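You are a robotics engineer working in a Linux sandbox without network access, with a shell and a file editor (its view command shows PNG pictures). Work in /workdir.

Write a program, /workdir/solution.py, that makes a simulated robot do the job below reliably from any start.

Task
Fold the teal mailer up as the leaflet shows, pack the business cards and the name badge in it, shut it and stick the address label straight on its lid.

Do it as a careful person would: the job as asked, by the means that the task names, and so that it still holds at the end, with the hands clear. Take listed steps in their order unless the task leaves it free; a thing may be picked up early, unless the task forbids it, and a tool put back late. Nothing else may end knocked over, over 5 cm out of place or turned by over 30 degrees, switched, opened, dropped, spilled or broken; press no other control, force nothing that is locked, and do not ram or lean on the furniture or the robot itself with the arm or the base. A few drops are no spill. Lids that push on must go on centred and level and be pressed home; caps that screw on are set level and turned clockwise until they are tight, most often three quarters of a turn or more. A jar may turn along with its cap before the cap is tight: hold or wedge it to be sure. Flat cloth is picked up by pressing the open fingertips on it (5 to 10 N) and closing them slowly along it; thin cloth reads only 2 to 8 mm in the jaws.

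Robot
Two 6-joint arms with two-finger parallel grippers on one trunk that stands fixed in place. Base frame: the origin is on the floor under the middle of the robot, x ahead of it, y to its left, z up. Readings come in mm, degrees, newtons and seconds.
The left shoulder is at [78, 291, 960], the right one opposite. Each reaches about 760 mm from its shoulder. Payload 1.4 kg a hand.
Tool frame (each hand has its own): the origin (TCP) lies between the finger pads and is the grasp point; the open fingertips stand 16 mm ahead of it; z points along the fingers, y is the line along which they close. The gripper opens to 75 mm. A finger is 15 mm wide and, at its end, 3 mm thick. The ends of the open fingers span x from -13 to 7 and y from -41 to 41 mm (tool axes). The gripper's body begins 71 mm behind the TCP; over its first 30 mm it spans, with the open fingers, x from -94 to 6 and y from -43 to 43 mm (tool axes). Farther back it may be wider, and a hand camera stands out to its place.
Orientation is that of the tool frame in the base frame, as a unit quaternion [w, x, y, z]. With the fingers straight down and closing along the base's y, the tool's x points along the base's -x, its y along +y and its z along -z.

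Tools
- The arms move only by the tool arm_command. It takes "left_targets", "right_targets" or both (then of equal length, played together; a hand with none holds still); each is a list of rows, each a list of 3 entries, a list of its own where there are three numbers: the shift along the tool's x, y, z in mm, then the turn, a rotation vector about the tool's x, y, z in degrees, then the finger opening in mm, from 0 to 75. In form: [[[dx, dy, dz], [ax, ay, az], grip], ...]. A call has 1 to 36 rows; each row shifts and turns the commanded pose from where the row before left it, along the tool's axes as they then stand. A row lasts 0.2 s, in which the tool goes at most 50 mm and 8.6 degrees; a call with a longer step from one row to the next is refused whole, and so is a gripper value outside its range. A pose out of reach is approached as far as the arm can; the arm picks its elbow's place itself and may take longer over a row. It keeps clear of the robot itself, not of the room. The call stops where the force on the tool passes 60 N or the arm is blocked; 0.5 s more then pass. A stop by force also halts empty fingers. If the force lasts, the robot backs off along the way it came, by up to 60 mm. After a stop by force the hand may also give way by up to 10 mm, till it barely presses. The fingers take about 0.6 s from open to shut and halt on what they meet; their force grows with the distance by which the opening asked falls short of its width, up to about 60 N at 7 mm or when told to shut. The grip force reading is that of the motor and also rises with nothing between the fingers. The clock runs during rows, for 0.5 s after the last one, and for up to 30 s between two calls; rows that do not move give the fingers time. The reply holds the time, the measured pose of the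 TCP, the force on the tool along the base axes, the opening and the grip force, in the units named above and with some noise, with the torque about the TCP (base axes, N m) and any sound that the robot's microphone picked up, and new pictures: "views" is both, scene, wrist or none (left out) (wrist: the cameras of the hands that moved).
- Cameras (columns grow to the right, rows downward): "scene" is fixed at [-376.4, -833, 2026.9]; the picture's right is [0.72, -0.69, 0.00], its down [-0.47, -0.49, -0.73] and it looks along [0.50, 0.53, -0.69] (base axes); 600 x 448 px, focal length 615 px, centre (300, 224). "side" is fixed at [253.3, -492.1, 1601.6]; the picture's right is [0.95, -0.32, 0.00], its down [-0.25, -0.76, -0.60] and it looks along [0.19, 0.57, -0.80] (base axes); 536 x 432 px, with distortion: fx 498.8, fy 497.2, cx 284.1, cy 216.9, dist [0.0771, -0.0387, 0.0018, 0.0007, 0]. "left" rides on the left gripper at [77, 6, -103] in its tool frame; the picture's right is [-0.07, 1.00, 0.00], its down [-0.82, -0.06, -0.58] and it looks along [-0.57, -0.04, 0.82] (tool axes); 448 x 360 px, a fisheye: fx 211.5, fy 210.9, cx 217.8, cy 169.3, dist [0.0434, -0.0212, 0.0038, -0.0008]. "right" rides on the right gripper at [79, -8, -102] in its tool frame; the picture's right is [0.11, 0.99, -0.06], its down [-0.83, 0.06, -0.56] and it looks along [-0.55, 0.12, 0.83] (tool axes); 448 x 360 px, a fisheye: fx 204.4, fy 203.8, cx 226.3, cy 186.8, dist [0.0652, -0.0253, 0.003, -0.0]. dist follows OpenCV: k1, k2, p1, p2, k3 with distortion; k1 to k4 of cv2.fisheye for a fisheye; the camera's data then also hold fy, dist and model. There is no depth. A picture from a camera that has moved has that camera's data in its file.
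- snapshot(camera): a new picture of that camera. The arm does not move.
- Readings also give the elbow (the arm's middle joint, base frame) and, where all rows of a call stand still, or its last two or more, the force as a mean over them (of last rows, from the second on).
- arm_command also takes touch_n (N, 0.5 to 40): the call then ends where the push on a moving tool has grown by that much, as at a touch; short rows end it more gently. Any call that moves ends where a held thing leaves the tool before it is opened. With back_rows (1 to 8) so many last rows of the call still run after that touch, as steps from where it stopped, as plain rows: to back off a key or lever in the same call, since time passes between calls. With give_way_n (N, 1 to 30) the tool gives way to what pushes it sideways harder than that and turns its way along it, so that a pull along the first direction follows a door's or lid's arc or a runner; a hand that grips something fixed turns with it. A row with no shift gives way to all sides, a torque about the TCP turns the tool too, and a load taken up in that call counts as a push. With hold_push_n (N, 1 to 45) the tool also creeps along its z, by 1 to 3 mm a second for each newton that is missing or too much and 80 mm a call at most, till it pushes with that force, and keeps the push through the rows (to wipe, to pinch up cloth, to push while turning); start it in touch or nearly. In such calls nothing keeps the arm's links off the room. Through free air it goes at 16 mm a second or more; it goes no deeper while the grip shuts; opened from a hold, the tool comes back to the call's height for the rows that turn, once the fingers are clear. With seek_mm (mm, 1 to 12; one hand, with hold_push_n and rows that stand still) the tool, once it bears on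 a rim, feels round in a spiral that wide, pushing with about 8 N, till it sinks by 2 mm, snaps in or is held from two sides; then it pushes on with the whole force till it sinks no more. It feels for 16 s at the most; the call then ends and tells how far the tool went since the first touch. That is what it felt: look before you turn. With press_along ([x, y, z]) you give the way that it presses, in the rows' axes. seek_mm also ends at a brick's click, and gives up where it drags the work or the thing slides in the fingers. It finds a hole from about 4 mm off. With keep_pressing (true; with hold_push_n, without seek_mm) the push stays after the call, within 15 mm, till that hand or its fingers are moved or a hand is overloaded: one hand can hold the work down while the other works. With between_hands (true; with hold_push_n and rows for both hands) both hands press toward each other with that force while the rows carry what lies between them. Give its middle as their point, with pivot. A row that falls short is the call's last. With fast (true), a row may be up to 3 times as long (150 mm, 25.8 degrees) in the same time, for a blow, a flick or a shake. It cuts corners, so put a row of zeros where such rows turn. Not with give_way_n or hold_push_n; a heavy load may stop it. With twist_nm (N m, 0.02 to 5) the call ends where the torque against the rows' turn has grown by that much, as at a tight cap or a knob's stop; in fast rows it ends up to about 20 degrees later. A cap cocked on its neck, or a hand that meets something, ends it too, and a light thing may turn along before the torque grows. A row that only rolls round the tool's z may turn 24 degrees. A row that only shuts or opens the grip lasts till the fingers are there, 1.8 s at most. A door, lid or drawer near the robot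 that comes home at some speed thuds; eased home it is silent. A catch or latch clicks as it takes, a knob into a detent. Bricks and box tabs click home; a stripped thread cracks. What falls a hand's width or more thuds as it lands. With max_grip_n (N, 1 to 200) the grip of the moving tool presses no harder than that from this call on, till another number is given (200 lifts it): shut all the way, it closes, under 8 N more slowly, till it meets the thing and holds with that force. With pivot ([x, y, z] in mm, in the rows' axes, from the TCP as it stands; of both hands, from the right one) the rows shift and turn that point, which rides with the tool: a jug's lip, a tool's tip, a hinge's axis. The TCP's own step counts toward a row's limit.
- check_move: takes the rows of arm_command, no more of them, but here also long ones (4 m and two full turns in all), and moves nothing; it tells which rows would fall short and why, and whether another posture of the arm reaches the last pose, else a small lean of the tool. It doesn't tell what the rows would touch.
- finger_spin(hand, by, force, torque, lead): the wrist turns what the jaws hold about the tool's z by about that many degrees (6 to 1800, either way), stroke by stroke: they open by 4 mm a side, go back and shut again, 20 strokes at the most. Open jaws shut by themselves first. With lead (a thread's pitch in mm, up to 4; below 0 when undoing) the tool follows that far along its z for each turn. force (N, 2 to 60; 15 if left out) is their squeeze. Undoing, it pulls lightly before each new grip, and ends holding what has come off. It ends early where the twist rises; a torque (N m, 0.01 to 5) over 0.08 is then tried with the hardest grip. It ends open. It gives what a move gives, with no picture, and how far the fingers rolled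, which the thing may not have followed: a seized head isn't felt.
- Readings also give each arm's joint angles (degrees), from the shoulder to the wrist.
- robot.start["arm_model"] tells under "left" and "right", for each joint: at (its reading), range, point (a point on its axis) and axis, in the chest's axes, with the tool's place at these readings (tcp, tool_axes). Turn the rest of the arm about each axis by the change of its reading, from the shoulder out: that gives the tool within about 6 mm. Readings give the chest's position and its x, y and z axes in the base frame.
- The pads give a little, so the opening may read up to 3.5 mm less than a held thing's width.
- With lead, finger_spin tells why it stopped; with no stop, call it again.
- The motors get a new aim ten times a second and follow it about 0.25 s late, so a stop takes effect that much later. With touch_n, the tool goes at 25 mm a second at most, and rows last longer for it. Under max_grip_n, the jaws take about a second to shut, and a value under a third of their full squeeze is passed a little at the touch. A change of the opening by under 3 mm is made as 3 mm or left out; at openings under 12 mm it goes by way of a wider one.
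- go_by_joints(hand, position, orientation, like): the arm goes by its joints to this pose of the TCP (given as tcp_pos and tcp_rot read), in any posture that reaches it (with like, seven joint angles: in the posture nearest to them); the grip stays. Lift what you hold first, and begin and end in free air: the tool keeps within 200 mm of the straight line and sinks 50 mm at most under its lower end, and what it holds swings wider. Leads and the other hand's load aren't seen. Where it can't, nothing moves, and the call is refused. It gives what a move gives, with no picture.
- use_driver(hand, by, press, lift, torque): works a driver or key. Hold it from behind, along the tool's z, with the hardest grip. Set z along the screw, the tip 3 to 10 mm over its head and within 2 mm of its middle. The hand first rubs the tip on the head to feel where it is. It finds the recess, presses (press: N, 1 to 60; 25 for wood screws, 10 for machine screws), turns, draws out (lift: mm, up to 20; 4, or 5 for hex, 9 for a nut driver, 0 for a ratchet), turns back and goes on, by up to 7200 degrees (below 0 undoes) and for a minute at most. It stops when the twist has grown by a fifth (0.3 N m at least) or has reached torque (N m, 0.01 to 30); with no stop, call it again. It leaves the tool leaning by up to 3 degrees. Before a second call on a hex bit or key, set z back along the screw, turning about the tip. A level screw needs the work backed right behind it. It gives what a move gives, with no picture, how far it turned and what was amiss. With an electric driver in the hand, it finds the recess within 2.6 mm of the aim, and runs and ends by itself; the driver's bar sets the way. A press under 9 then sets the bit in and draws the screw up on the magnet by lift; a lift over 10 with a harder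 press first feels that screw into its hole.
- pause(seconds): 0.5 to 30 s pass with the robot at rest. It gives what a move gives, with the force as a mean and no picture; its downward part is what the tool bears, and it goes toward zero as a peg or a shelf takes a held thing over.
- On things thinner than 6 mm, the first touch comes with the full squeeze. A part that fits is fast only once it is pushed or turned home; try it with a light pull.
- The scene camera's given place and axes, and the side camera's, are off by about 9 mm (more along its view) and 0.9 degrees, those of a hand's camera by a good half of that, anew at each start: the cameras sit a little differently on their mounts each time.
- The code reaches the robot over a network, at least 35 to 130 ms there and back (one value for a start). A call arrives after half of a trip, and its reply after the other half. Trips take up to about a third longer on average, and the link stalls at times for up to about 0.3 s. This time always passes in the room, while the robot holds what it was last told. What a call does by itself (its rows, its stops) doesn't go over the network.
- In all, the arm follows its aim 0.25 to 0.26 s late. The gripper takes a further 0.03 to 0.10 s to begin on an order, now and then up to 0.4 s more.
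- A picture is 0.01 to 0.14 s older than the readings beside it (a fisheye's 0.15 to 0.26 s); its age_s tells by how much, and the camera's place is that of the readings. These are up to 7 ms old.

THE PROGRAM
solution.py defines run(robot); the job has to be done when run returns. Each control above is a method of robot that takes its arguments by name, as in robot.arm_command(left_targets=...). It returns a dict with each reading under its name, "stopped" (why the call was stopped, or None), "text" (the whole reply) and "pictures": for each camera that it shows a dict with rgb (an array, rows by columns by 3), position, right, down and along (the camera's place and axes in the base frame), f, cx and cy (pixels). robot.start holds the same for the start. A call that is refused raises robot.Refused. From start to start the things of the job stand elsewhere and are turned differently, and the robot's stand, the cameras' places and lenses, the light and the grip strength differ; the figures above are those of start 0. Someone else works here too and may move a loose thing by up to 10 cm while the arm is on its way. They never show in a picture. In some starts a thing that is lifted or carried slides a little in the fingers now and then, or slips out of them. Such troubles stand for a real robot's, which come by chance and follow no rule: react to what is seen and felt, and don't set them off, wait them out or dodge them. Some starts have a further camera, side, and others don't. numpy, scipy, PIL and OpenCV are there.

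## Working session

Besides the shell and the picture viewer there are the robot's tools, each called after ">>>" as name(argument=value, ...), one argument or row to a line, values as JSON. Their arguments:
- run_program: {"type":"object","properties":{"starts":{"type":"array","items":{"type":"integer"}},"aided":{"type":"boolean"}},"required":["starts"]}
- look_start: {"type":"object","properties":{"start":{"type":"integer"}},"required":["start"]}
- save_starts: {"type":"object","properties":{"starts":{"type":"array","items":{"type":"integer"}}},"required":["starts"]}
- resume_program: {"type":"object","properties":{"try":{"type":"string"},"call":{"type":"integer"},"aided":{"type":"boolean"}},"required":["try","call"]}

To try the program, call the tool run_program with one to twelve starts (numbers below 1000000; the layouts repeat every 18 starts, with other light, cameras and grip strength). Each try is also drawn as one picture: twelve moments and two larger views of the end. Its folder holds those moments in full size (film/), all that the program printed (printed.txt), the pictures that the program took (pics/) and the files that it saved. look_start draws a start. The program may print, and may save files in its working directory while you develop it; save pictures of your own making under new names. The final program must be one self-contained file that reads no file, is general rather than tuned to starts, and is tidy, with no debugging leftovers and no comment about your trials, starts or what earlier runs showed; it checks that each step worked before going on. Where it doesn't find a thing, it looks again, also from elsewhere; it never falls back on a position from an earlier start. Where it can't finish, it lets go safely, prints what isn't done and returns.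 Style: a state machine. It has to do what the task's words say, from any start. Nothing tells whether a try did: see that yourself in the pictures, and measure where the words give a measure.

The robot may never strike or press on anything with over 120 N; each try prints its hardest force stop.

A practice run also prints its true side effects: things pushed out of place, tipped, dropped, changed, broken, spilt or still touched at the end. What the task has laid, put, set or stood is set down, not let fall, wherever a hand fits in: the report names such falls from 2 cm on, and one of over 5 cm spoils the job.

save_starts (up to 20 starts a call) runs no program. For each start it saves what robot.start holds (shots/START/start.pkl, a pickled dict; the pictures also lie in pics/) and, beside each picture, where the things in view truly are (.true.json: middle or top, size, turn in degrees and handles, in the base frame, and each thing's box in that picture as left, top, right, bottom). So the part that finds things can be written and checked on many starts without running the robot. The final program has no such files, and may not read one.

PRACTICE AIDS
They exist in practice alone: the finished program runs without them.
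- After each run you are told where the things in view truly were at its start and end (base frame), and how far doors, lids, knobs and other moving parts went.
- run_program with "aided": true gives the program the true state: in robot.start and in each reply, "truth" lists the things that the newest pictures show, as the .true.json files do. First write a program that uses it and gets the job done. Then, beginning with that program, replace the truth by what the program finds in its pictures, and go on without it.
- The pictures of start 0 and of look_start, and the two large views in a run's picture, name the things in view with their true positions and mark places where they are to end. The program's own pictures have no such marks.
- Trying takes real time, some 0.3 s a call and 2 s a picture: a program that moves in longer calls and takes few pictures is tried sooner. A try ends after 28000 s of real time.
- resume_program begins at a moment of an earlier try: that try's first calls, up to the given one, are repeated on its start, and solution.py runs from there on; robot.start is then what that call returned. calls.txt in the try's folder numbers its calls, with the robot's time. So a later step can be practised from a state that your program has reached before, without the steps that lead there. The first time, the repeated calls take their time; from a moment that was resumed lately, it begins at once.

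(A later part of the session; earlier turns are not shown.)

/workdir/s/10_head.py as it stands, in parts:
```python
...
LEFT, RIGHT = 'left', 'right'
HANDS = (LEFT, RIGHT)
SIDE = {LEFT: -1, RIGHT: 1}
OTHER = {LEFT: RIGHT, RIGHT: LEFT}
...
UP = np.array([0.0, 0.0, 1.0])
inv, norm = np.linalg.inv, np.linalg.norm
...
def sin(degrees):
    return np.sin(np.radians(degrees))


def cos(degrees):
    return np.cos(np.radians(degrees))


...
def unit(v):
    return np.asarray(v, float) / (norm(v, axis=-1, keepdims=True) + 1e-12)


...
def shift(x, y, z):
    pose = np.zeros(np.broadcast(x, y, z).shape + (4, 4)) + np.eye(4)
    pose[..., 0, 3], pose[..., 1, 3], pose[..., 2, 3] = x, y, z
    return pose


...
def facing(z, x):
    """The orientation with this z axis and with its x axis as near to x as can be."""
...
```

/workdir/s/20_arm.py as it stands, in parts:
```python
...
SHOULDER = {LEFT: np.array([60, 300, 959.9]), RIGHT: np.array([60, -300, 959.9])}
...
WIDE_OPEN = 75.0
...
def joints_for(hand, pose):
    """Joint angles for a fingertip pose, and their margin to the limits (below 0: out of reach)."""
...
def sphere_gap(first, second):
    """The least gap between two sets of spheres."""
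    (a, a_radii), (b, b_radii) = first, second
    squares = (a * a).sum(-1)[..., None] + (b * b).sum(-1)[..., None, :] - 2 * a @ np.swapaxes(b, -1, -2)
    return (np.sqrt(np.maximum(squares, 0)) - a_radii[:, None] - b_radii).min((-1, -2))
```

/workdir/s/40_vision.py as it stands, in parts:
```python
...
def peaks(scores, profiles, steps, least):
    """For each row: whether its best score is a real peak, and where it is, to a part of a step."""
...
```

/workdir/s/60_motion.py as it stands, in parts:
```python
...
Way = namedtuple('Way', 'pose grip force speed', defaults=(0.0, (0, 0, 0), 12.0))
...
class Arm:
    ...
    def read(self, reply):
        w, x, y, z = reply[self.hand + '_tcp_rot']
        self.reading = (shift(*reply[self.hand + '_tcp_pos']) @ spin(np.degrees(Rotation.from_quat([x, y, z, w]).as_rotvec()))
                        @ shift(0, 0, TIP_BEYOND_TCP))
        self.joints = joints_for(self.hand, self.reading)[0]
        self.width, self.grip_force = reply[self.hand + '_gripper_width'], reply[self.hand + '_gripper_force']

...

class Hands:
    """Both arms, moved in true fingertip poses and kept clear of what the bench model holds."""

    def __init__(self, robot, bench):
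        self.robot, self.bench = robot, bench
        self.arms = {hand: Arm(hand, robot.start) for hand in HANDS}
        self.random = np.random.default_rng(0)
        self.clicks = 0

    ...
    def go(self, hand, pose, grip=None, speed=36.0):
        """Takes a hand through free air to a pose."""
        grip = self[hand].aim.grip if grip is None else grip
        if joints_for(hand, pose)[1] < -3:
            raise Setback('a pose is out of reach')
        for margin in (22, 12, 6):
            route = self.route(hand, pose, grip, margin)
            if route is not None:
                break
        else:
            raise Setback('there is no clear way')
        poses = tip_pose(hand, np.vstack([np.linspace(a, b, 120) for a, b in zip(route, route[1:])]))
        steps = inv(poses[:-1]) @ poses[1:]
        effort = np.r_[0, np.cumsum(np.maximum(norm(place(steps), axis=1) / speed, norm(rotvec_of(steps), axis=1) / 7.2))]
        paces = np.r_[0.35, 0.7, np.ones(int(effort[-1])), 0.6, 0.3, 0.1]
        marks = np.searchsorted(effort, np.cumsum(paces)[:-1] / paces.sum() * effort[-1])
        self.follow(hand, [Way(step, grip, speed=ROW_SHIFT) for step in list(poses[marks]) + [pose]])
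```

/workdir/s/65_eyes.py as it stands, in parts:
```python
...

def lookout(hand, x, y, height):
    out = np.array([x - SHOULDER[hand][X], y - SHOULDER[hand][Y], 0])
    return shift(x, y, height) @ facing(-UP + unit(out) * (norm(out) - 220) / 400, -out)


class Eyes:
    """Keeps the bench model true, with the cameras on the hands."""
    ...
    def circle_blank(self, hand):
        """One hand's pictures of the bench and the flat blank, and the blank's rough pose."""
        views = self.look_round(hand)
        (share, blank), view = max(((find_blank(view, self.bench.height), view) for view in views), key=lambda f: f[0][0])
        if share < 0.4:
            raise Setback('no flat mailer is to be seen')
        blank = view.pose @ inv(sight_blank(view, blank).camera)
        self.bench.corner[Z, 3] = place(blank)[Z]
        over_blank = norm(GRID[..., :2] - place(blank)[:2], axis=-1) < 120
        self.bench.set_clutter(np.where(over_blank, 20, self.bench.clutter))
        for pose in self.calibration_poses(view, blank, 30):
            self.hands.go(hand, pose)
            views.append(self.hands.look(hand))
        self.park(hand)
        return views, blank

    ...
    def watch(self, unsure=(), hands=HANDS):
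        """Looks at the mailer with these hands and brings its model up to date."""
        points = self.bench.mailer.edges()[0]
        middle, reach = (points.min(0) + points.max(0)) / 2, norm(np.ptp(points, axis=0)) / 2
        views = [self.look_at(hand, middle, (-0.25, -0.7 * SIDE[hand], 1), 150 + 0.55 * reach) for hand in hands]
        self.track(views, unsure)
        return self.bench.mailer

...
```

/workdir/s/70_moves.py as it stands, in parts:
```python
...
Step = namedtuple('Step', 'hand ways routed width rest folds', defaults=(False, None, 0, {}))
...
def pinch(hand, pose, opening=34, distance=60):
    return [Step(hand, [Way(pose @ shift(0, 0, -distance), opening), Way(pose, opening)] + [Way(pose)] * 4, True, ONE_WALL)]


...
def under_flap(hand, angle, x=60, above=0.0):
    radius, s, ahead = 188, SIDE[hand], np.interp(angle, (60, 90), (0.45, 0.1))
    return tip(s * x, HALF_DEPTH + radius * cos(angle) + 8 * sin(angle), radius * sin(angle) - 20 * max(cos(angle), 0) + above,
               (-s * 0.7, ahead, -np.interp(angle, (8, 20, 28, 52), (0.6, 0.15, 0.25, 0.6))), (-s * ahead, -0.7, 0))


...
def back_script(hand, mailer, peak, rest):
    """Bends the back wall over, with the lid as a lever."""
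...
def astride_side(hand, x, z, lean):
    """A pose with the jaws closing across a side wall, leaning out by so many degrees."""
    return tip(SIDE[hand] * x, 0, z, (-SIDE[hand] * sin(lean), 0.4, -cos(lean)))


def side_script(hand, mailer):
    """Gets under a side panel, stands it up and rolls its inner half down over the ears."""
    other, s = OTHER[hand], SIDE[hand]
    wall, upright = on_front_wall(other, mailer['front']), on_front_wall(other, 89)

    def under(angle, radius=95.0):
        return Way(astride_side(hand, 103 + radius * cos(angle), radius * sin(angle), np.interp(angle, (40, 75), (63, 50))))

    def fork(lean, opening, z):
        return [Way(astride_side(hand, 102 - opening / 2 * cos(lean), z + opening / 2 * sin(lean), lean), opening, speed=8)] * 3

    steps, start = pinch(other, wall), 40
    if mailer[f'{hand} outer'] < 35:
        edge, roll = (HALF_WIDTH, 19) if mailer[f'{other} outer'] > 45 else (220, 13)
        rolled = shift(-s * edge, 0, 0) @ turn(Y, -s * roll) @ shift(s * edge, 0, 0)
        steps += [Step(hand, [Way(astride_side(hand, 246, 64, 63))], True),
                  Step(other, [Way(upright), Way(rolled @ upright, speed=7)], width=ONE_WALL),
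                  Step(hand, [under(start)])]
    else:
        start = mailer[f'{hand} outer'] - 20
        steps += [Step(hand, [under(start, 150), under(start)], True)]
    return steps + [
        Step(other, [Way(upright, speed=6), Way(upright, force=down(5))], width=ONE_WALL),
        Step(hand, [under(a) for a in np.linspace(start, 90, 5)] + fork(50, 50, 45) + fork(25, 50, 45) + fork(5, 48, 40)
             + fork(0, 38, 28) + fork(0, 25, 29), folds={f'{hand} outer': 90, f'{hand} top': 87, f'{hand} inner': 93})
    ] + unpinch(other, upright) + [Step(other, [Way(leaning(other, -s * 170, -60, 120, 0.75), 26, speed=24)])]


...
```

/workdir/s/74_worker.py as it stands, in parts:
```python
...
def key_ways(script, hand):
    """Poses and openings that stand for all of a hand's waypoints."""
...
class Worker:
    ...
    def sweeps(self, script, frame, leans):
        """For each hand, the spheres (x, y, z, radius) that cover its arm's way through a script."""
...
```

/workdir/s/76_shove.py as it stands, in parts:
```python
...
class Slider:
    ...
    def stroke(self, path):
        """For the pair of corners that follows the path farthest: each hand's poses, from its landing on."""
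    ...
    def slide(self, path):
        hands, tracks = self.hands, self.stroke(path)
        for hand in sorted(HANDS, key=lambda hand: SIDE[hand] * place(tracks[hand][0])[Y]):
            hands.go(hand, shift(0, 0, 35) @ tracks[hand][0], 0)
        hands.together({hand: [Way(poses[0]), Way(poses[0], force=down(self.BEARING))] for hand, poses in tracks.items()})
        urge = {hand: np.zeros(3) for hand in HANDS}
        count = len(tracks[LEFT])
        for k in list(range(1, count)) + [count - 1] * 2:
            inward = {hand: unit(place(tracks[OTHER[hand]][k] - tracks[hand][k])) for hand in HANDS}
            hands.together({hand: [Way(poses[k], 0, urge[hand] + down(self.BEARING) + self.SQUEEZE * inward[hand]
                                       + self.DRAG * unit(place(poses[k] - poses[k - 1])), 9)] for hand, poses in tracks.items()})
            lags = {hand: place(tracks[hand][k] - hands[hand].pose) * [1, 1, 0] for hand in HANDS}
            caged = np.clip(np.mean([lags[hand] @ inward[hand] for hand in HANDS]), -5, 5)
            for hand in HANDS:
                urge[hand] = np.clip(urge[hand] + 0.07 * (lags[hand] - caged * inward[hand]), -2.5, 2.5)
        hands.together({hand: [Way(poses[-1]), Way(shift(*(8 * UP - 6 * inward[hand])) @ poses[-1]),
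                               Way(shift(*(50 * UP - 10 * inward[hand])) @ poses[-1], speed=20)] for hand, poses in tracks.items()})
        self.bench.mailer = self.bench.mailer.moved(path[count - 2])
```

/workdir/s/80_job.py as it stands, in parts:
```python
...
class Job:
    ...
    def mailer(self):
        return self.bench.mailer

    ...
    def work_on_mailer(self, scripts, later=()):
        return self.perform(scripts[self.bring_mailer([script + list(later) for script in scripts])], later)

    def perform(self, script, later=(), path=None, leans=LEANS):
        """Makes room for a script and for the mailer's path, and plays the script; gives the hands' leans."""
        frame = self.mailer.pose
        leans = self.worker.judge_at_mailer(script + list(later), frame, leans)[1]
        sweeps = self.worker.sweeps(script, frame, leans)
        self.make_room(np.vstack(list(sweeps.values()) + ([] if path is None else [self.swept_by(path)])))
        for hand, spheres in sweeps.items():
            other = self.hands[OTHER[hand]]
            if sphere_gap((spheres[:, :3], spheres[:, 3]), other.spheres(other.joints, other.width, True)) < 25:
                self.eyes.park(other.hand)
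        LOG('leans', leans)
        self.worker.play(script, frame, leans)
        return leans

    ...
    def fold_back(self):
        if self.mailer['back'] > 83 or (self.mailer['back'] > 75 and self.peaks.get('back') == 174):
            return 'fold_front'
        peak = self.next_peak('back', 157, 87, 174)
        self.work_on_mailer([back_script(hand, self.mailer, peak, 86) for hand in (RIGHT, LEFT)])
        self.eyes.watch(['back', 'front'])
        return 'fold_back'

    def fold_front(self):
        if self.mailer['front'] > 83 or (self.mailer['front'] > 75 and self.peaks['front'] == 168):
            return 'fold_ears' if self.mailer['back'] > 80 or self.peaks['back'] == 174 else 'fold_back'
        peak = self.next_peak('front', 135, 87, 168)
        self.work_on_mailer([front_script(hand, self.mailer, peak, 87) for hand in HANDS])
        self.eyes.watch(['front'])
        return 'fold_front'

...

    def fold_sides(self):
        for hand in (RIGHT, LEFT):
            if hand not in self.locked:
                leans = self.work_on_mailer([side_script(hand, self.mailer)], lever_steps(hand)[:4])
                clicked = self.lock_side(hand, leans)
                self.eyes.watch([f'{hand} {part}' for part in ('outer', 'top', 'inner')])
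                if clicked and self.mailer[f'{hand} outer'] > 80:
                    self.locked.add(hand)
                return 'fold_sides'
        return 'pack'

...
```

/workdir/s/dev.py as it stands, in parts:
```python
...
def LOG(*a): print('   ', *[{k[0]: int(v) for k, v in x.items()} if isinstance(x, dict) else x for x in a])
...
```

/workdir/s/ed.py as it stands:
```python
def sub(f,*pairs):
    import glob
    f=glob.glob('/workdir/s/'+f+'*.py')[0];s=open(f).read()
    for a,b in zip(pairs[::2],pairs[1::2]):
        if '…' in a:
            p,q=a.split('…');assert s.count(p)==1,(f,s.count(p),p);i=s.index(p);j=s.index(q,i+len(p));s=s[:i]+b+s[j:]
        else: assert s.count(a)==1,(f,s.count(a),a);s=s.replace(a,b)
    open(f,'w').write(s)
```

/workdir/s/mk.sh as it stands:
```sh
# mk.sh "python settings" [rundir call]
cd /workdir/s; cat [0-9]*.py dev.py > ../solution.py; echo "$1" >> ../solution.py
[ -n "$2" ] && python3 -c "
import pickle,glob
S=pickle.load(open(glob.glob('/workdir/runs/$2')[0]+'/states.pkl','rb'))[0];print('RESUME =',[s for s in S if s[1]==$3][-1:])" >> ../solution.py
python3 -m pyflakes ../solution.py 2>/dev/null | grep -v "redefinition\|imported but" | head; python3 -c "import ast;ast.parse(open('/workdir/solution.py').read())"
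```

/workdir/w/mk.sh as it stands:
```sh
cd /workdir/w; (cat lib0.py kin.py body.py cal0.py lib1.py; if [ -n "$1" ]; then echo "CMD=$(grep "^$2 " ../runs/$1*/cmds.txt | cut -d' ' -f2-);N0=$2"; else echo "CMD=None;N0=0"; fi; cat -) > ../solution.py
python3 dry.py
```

```bash
cd /workdir/s && python3 - <<'E'
from ed import sub
sub('65','def lookout(hand, x, y, height):…class Eyes','','    def park(self, hand):…    def look_round','','self.park(hand)\n        return','self.hands.park(hand)\n        return','            self.park(hand)','            hands.park(hand)')
sub('60','class Hands:','''def lookout(hand, x, y, height):
    out = np.array([x - SHOULDER[hand][X], y - SHOULDER[hand][Y], 0])
    return shift(x, y, height) @ facing(-UP + unit(out) * (norm(out) - 220) / 400, -out)


class Hands:''','list(poses[marks]) + [pose]])\n','''list(poses[marks]) + [pose]])

    def park(self, hand):
        self.go(hand, lookout(hand, 300, -380 * SIDE[hand], 1020))

    def make_way(self, hand, poses):
        """Parks the other hand if it is in the way of these poses."""
        other = self[OTHER[hand]]
        spheres = self[hand].spheres(joints_for(hand, poses)[0], WIDE_OPEN / 2, True)
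        if sphere_gap(spheres, other.spheres(other.joints, other.width, True)).min() < 25:
            self.park(other.hand)
''')
sub('80','        for hand, spheres in sweeps.items():…        LOG(','''        for hand in sweeps:
            self.hands.make_way(hand, frame @ key_ways(script, hand)[0])
''',"self.mailer['back'] > 83 or (self.mailer['back'] > 75 and self.peaks.get('back') == 174)","self.mailer['back'] > 86 or (self.mailer['back'] > 75 and self.peaks.get('back') == 176)",
"'back', 157, 87, 174","'back', 164, 90, 176","peak, 86) for","peak, 90) for","self.peaks['back'] == 174","self.peaks['back'] == 176",
"""    def fold_sides(self):
""","""    def fold_sides(self):
        if not self.locked and self.mailer['back'] < 84.5 and self.visits['fold_sides'] % 2:
            self.work_on_mailer([back_script(hand, self.mailer, 112, 90) for hand in (RIGHT, LEFT)])
            self.eyes.watch(['back'])
            return 'fold_sides'
""")
s=open('80_job.py').read().replace('self.eyes.park','self.hands.park');open('80_job.py','w').write(s)
sub('76',"            hands.go(hand, shift(0, 0, 35) @ tracks[hand][0], 0)\n","""            hands.go(hand, shift(0, 0, 35) @ tracks[hand][0], 0)
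""","        hands, tracks = self.hands, self.stroke(path)\n","""        hands, tracks = self.hands, self.stroke(path)
        for hand in HANDS:
            hands.make_way(hand, shift(0, 0, 35) @ tracks[hand][0])
""")
sub('70',"radius, s, ahead = 188, SIDE","radius, s, ahead = np.interp(angle, (132, 160), (188, 115)), SIDE",
"    def under(angle, radius=95.0):\n        return Way(astride_side(hand, 103 + radius * cos(angle), radius * sin(angle), np","    def under(angle, out=0.0):\n        return Way(astride_side(hand, 103 + out + radius * cos(angle), radius * sin(angle), np",
"steps, start = pinch(other, wall), 40\n    if mailer[f'{hand} outer'] < 35:","steps, start, radius = pinch(other, wall), 40, 95\n    if mailer[f'{hand} outer'] < 35:",
"""        start = mailer[f'{hand} outer'] - 20
        steps += [Step(hand, [under(start, 150), under(start)], True)]""","""        start, radius = max(mailer[f'{hand} outer'] - 28, 20), 44
        steps += [Step(hand, [under(start, 45), under(start)], True)]""")
E
sh mk.sh "USE_TRUTH=True;VERBOSE=('fold_back','fold_sides','shut','stick_label');PATIENCE=9"
```

```text
(no output)
```

>>> run_program(
  starts=[5,16,13,10],
  aided=true,
)

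```text
start 5: the program ran to its end; ended at 850 s after 355 calls; force stops 0; side effects: none; picture: runs/074_start5/film.png
truly, at the start (base frame, mm): teal mailer middle [428.0, 38.0, 754.0], turned -95.0 degrees; business cards middle [471.0, -292.0, 762.0], turned 172.0 degrees; teal mailer inside top [432.0, 38.0, 755.0], turned -95.0 degrees; name badge middle [328.0, -326.0, 761.0], turned 157.0 degrees; address label middle [622.0, 307.0, 828.0], turned -91.0 degrees; teal mailer right front ear middle [334.0, -76.0, 754.0], turned to -0.0 degrees (shut 90.0, open 0.0); teal mailer right inner wall middle [410.0, -153.0, 754.0], turned to 0.0 degrees (shut 90.0, open 0.0); teal mailer right wall top middle [413.0, -122.0, 754.0], turned to 0.0 degrees (shut 90.0, open 0.0); teal mailer right outer wall middle [416.0, -91.0, 754.0], turned to 0.0 degrees (shut 90.0, open 0.0); teal mailer front wall middle [345.0, 46.0, 754.0], turned to 0.0 degrees (shut 90.0, open 0.0); teal mailer right back ear middle [498.0, -92.0, 754.0], turned to 0.0 degrees (shut 90.0, open 0.0); teal mailer back wall middle [512.0, 30.0, 754.0], turned to -0.0 degrees (shut 90.0, open 0.0); teal mailer right lid wing middle [585.0, -91.0, 754.0], turned to 0.0 degrees (shut 90.0, open 0.0); teal mailer left front ear middle [358.0, 168.0, 754.0], turned to -0.0 degrees (shut 90.0, open 0.0); teal mailer left inner wall middle [446.0, 229.0, 754.0], turned to 0.0 degrees (shut 90.0, open 0.0); teal mailer lid middle [594.0, 22.0, 754.0], turned to -0.0 degrees (shut 90.0, open 0.0)
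truly, at the end (base frame, mm): teal mailer middle [542.0, -62.0, 754.0], turned -136.0 degrees; business cards middle [471.0, -292.0, 762.0], turned 172.0 degrees; teal mailer inside top [545.0, -65.0, 755.0], turned -136.0 degrees; name badge middle [328.0, -326.0, 761.0], turned 157.0 degrees; address label middle [622.0, 307.0, 828.0], turned -91.0 degrees; teal mailer right lid wing middle [502.0, -186.0, 866.0], turned to -5.4 degrees (shut 90.0, open 0.0); teal mailer tuck flap middle [579.0, -101.0, 944.0], turned to 1.2 degrees (shut 90.0, open 0.0); teal mailer lid middle [584.0, -106.0, 865.0], turned to 14.3 degrees (shut 90.0, open 0.0); teal mailer right back ear middle [495.0, -190.0, 781.0], turned to -1.2 degrees (shut 90.0, open 0.0); teal mailer back wall middle [583.0, -105.0, 783.0], turned to 80.4 degrees (shut 90.0, open 0.0); teal mailer right outer wall middle [448.0, -152.0, 754.0], turned to 0.0 degrees (shut 90.0, open 0.0); teal mailer right wall top middle [425.0, -173.0, 754.0], turned to -0.1 degrees (shut 90.0, open 0.0); teal mailer right front ear middle [408.0, -99.0, 779.0], turned to 0.0 degrees (shut 90.0, open 0.0); teal mailer right inner wall middle [403.0, -195.0, 754.0], turned to 0.2 degrees (shut 90.0, open 0.0); teal mailer left lid wing middle [666.0, -27.0, 866.0], turned to -0.0 degrees (shut 90.0, open 0.0); teal mailer front wall middle [497.0, -15.0, 781.0], turned to 68.1 degrees (shut 90.0, open 0.0)
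truly, parts that move: teal mailer right front ear turns from 90 (shut) to 0 (open) degrees: -0 at the start, -0 to -0 on the way, 0 at the end; teal mailer right inner wall turns from 90 (shut) to 0 (open) degrees: 0 at the start, 0 to 0.3 on the way, 0.2 at the end; teal mailer right wall top turns from 90 (shut) to 0 (open) degrees: 0 at the start, -0.1 to 0.2 on the way, -0.1 at the end; teal mailer right outer wall turns from 90 (shut) to 0 (open) degrees: 0 at the start, -0.6 to 0.1 on the way, 0 at the end; teal mailer front wall turns from 90 (shut) to 0 (open) degrees: 0 at the start, 0 to 116 on the way, 68.1 at the end; teal mailer right back ear turns from 90 (shut) to 0 (open) degrees: 0 at the start, -1.2 to 0.1 on the way, -1.2 at the end; teal mailer back wall turns from 90 (shut) to 0 (open) degrees: -0 at the start, -0 to 86.1 on the way, 80.4 at the end; teal mailer right lid wing turns from 90 (shut) to 0 (open) degrees: 0 at the start, -24.1 to 0.1 on the way, -5.4 at the end

start 16: the program ran to its end; ended at 1274 s after 624 calls; force stops 0; side effects: none; picture: runs/074_start16/film.png
truly, at the start (base frame, mm): teal mailer middle [382.0, -102.0, 749.0], turned -94.0 degrees; business cards middle [408.0, -388.0, 757.0], turned -72.0 degrees; teal mailer inside top [386.0, -102.0, 750.0], turned -94.0 degrees; name badge middle [514.0, -302.0, 756.0], turned -98.0 degrees; address label middle [452.0, 235.0, 823.0], turned -63.0 degrees; teal mailer left front ear middle [309.0, 27.0, 749.0], turned to -0.0 degrees (shut 90.0, open 0.0); teal mailer right wall top middle [370.0, -262.0, 749.0], turned to 0.0 degrees (shut 90.0, open 0.0); teal mailer right inner wall middle [368.0, -293.0, 749.0], turned to 0.0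 degrees (shut 90.0, open 0.0); teal mailer right front ear middle [291.0, -218.0, 749.0], turned to -0.0 degrees (shut 90.0, open 0.0); teal mailer right outer wall middle [373.0, -231.0, 749.0], turned to 0.0 degrees (shut 90.0, open 0.0); teal mailer front wall middle [299.0, -95.0, 749.0], turned to 0.0 degrees (shut 90.0, open 0.0); teal mailer left outer wall middle [392.0, 28.0, 749.0], turned to 0.0 degrees (shut 90.0, open 0.0); teal mailer left wall top middle [394.0, 59.0, 749.0], turned to 0.0 degrees (shut 90.0, open 0.0); teal mailer right back ear middle [456.0, -230.0, 749.0], turned to 0.0 degrees (shut 90.0, open 0.0); teal mailer left inner wall middle [397.0, 90.0, 749.0], turned to 0.0 degrees (shut 90.0, open 0.0); teal mailer left back ear middle [474.0, 14.0, 749.0], turned to 0.0 degrees (shut 90.0, open 0.0)
truly, at the end (base frame, mm): teal mailer middle [397.0, -163.0, 749.0], turned -93.0 degrees; business cards middle [537.0, -432.0, 757.0], turned -15.0 degrees; teal mailer inside top [401.0, -164.0, 750.0], turned -93.0 degrees; name badge middle [581.0, -342.0, 756.0], turned 176.0 degrees; address label middle [452.0, 235.0, 823.0], turned -63.0 degrees; teal mailer left wall top middle [403.0, -56.0, 808.0], turned to 42.5 degrees (shut 90.0, open 0.0); teal mailer left outer wall middle [403.0, -59.0, 778.0], turned to 82.2 degrees (shut 90.0, open 0.0); teal mailer left front ear middle [372.0, -63.0, 776.0], turned to 89.0 degrees (shut 90.0, open 0.0); teal mailer left inner wall middle [402.0, -82.0, 824.0], turned to 25.8 degrees (shut 90.0, open 0.0); teal mailer left back ear middle [434.0, -68.0, 777.0], turned to 93.4 degrees (shut 90.0, open 0.0); teal mailer left lid wing middle [450.0, -52.0, 861.0], turned to 1.3 degrees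 (shut 90.0, open 0.0); teal mailer right wall top middle [391.0, -262.0, 807.0], turned to 94.6 degrees (shut 90.0, open 0.0); teal mailer right lid wing middle [440.0, -280.0, 862.0], turned to -6.8 degrees (shut 90.0, open 0.0); teal mailer right front ear middle [360.0, -260.0, 776.0], turned to 89.5 degrees (shut 90.0, open 0.0); teal mailer right outer wall middle [391.0, -264.0, 778.0], turned to 89.6 degrees (shut 90.0, open 0.0); teal mailer right inner wall middle [391.0, -259.0, 778.0], turned to 84.6 degrees (shut 90.0, open 0.0)
truly, parts that move: teal mailer left front ear turns from 90 (shut) to 0 (open) degrees: -0 at the start, -6.4 to 144.4 on the way, 89 at the end; teal mailer right wall top turns from 90 (shut) to 0 (open) degrees: 0 at the start, -0.2 to 96.2 on the way, 94.6 at the end; teal mailer right inner wall turns from 90 (shut) to 0 (open) degrees: 0 at the start, 0 to 106.6 on the way, 84.6 at the end; teal mailer right front ear turns from 90 (shut) to 0 (open) degrees: -0 at the start, -6.4 to 152.1 on the way, 89.5 at the end; teal mailer right outer wall turns from 90 (shut) to 0 (open) degrees: 0 at the start, 0 to 90.5 on the way, 89.6 at the end; teal mailer front wall turns from 90 (shut) to 0 (open) degrees: 0 at the start, 0 to 143 on the way, 89.6 at the end; teal mailer left outer wall turns from 90 (shut) to 0 (open) degrees: 0 at the start, 0 to 90.6 on the way, 82.2 at the end; teal mailer left wall top turns from 90 (shut) to 0 (open) degrees: 0 at the start, -0.2 to 103.9 on the way, 42.5 at the end

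start 13: the program ran to its end; ended at 1316 s after 666 calls; force stops 0; side effects: none; picture: runs/074_start13/film.png
truly, at the start (base frame, mm): teal mailer middle [425.0, 39.0, 751.0], turned 134.0 degrees; business cards middle [621.0, -413.0, 759.0], turned 14.0 degrees; teal mailer inside top [422.0, 36.0, 752.0], turned 134.0 degrees; name badge middle [422.0, -337.0, 758.0], turned -51.0 degrees; address label middle [456.0, 261.0, 825.0], turned -99.0 degrees; name slat middle [386.0, -547.0, 766.0], turned -88.0 degrees; name slat middle [420.0, -529.0, 766.0], turned -88.0 degrees; name slat middle [456.0, -544.0, 766.0], turned -88.0 degrees; teal mailer right inner wall middle [292.0, 178.0, 751.0], turned to 0.0 degrees (shut 90.0, open 0.0); label feeder middle [500.0, 254.0, 788.0], turned -99.0 degrees; slat holder middle [474.0, -543.0, 757.0], turned -88.0 degrees; name slat middle [491.0, -543.0, 766.0], turned -88.0 degrees; teal mailer right front ear middle [400.0, 185.0, 751.0], turned to -0.0 degrees (shut 90.0, open 0.0); teal mailer right wall top middle [314.0, 156.0, 751.0], turned to 0.0 degrees (shut 90.0, open 0.0); teal mailer right outer wall middle [335.0, 133.0, 751.0], turned to 0.0 degrees (shut 90.0, open 0.0); name slat middle [527.0, -541.0, 766.0], turned -88.0 degrees
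truly, at the end (base frame, mm): teal mailer middle [415.0, 27.0, 751.0], turned -60.0 degrees; business cards middle [621.0, -413.0, 759.0], turned 14.0 degrees; teal mailer inside top [418.0, 29.0, 752.0], turned -60.0 degrees; name badge middle [483.0, -380.0, 758.0], turned -11.0 degrees; address label middle [456.0, 261.0, 825.0], turned -99.0 degrees; teal mailer tuck flap middle [448.0, 46.0, 941.0], turned to 1.3 degrees (shut 90.0, open 0.0); teal mailer left lid wing middle [401.0, 151.0, 864.0], turned to -1.0 degrees (shut 90.0, open 0.0); teal mailer lid middle [458.0, 52.0, 862.0], turned to 11.1 degrees (shut 90.0, open 0.0); teal mailer right lid wing middle [518.0, -46.0, 864.0], turned to -6.0 degrees (shut 90.0, open 0.0); teal mailer right wall top middle [465.0, -59.0, 809.0], turned to 93.6 degrees (shut 90.0, open 0.0); teal mailer left back ear middle [393.0, 128.0, 780.0], turned to 89.8 degrees (shut 90.0, open 0.0); teal mailer front wall middle [367.0, -1.0, 780.0], turned to 88.8 degrees (shut 90.0, open 0.0); teal mailer back wall middle [464.0, 55.0, 780.0], turned to 87.0 degrees (shut 90.0, open 0.0); teal mailer right inner wall middle [463.0, -57.0, 780.0], turned to 86.8 degrees (shut 90.0, open 0.0); teal mailer right outer wall middle [466.0, -61.0, 780.0], turned to 89.6 degrees (shut 90.0, open 0.0); teal mailer right front ear middle [437.0, -75.0, 779.0], turned to 89.5 degrees (shut 90.0, open 0.0)
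truly, parts that move: teal mailer right inner wall turns from 90 (shut) to 0 (open) degrees: 0 at the start, 0 to 108.6 on the way, 86.8 at the end; teal mailer right front ear turns from 90 (shut) to 0 (open) degrees: -0 at the start, -6.6 to 152.5 on the way, 89.5 at the end; teal mailer right wall top turns from 90 (shut) to 0 (open) degrees: 0 at the start, -0.3 to 101.7 on the way, 93.6 at the end; teal mailer right outer wall turns from 90 (shut) to 0 (open) degrees: 0 at the start, -0.1 to 90.7 on the way, 89.6 at the end; teal mailer left lid wing turns from 90 (shut) to 0 (open) degrees: 0 at the start, -1.1 to 1.3 on the way, -1 at the end; teal mailer tuck flap turns from 90 (shut) to 0 (open) degrees: -0 at the start, -0 to 1.9 on the way, 1.3 at the end; teal mailer front wall turns from 90 (shut) to 0 (open) degrees: 0 at the start, -0.1 to 143.8 on the way, 88.8 at the end; teal mailer right back ear turns from 90 (shut) to 0 (open) degrees: 0 at the start, -14.7 to 148.1 on the way, 89.5 at the end

start 10: the program ran to its end; ended at 1356 s after 607 calls; force stops 0; side effects: none; picture: runs/074_start10/film.png
truly, at the start (base frame, mm): teal mailer middle [409.0, 124.0, 760.0], turned -37.0 degrees; business cards middle [565.0, -170.0, 769.0], turned 87.0 degrees; teal mailer inside top [411.0, 127.0, 761.0], turned -37.0 degrees; name badge middle [459.0, -226.0, 767.0], turned -128.0 degrees; address label middle [327.0, 411.0, 835.0], turned -78.0 degrees; teal mailer front wall middle [359.0, 56.0, 760.0], turned to 0.0 degrees (shut 90.0, open 0.0); teal mailer left front ear middle [262.0, 130.0, 760.0], turned to -0.0 degrees (shut 90.0, open 0.0); teal mailer left outer wall middle [305.0, 201.0, 760.0], turned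 to 0.0 degrees (shut 90.0, open 0.0); teal mailer left wall top middle [279.0, 220.0, 760.0], turned to 0.0 degrees (shut 90.0, open 0.0); teal mailer left inner wall middle [255.0, 238.0, 760.0], turned to 0.0 degrees (shut 90.0, open 0.0); teal mailer left back ear middle [360.0, 263.0, 760.0], turned to 0.0 degrees (shut 90.0, open 0.0); teal mailer right front ear middle [458.0, -16.0, 760.0], turned to -0.0 degrees (shut 90.0, open 0.0); teal mailer back wall middle [459.0, 191.0, 760.0], turned to -0.0 degrees (shut 90.0, open 0.0); teal mailer left lid wing middle [418.0, 327.0, 760.0], turned to 0.0 degrees (shut 90.0, open 0.0); teal mailer right outer wall middle [513.0, 46.0, 760.0], turned to 0.0 degrees (shut 90.0, open 0.0); teal mailer lid middle [508.0, 258.0, 760.0], turned to -0.0 degrees (shut 90.0, open 0.0)
truly, at the end (base frame, mm): teal mailer middle [363.0, 84.0, 760.0], turned -73.0 degrees; business cards middle [663.0, -305.0, 769.0], turned 1.0 degrees; teal mailer inside top [367.0, 85.0, 761.0], turned -73.0 degrees; name badge middle [453.0, -295.0, 767.0], turned -179.0 degrees; address label middle [327.0, 411.0, 835.0], turned -78.0 degrees; teal mailer tuck flap middle [413.0, 99.0, 950.0], turned to 1.1 degrees (shut 90.0, open 0.0); teal mailer left lid wing middle [391.0, 211.0, 872.0], turned to -7.9 degrees (shut 90.0, open 0.0); teal mailer lid middle [422.0, 102.0, 871.0], turned to 18.6 degrees (shut 90.0, open 0.0); teal mailer right lid wing middle [445.0, -8.0, 871.0], turned to 27.5 degrees (shut 90.0, open 0.0); teal mailer left back ear middle [371.0, 186.0, 792.0], turned to 97.3 degrees (shut 90.0, open 0.0); teal mailer right inner wall middle [398.0, -30.0, 832.0], turned to 67.3 degrees (shut 90.0, open 0.0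); teal mailer left wall top middle [316.0, 238.0, 761.0], turned to -0.1 degrees (shut 90.0, open 0.0); teal mailer left front ear middle [302.0, 164.0, 790.0], turned to 98.7 degrees (shut 90.0, open 0.0); teal mailer back wall middle [421.0, 102.0, 789.0], turned to 77.8 degrees (shut 90.0, open 0.0); teal mailer left outer wall middle [325.0, 208.0, 761.0], turned to 0.3 degrees (shut 90.0, open 0.0); teal mailer left inner wall middle [306.0, 267.0, 761.0], turned to 0.1 degrees (shut 90.0, open 0.0)
truly, parts that move: teal mailer front wall turns from 90 (shut) to 0 (open) degrees: 0 at the start, 0 to 140.3 on the way, 83.7 at the end; teal mailer left front ear turns from 90 (shut) to 0 (open) degrees: -0 at the start, -3.1 to 165.6 on the way, 98.7 at the end; teal mailer left outer wall turns from 90 (shut) to 0 (open) degrees: 0 at the start, 0 to 6 on the way, 0.3 at the end; teal mailer left wall top turns from 90 (shut) to 0 (open) degrees: 0 at the start, -0.2 to 2.7 on the way, -0.1 at the end; teal mailer left inner wall turns from 90 (shut) to 0 (open) degrees: 0 at the start, 0 to 1.3 on the way, 0.1 at the end; teal mailer left back ear turns from 90 (shut) to 0 (open) degrees: 0 at the start, -4.6 to 163.2 on the way, 97.3 at the end; teal mailer right front ear turns from 90 (shut) to 0 (open) degrees: -0 at the start, -3.1 to 154.8 on the way, 92.4 at the end; teal mailer back wall turns from 90 (shut) to 0 (open) degrees: -0 at the start, -0 to 87 on the way, 77.8 at the end
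```

```bash
cd /workdir/s && wc -l *.py *.sh && ls /workdir && ls /workdir/tries 2>/dev/null | tail -20
```

```text
   139 10_head.py
   110 20_arm.py
    93 30_mailer.py
   181 40_vision.py
   101 42_things.py
    57 45_calib.py
    51 50_bench.py
    41 52_map.py
   256 60_motion.py
   153 65_eyes.py
   250 70_moves.py
    71 72_handling.py
    87 74_worker.py
   108 76_shove.py
   364 80_job.py
     7 a.py
    25 chk.py
   112 dev.py
     8 ed.py
    47 mock.py
    47 off.py
    13 offd.py
    15 sh.py
    10 tr.py
     9 x.py
     6 mk.sh
     2 o.sh
  2363 total
pics
runs
s
shots
solution.py
start0
w
```

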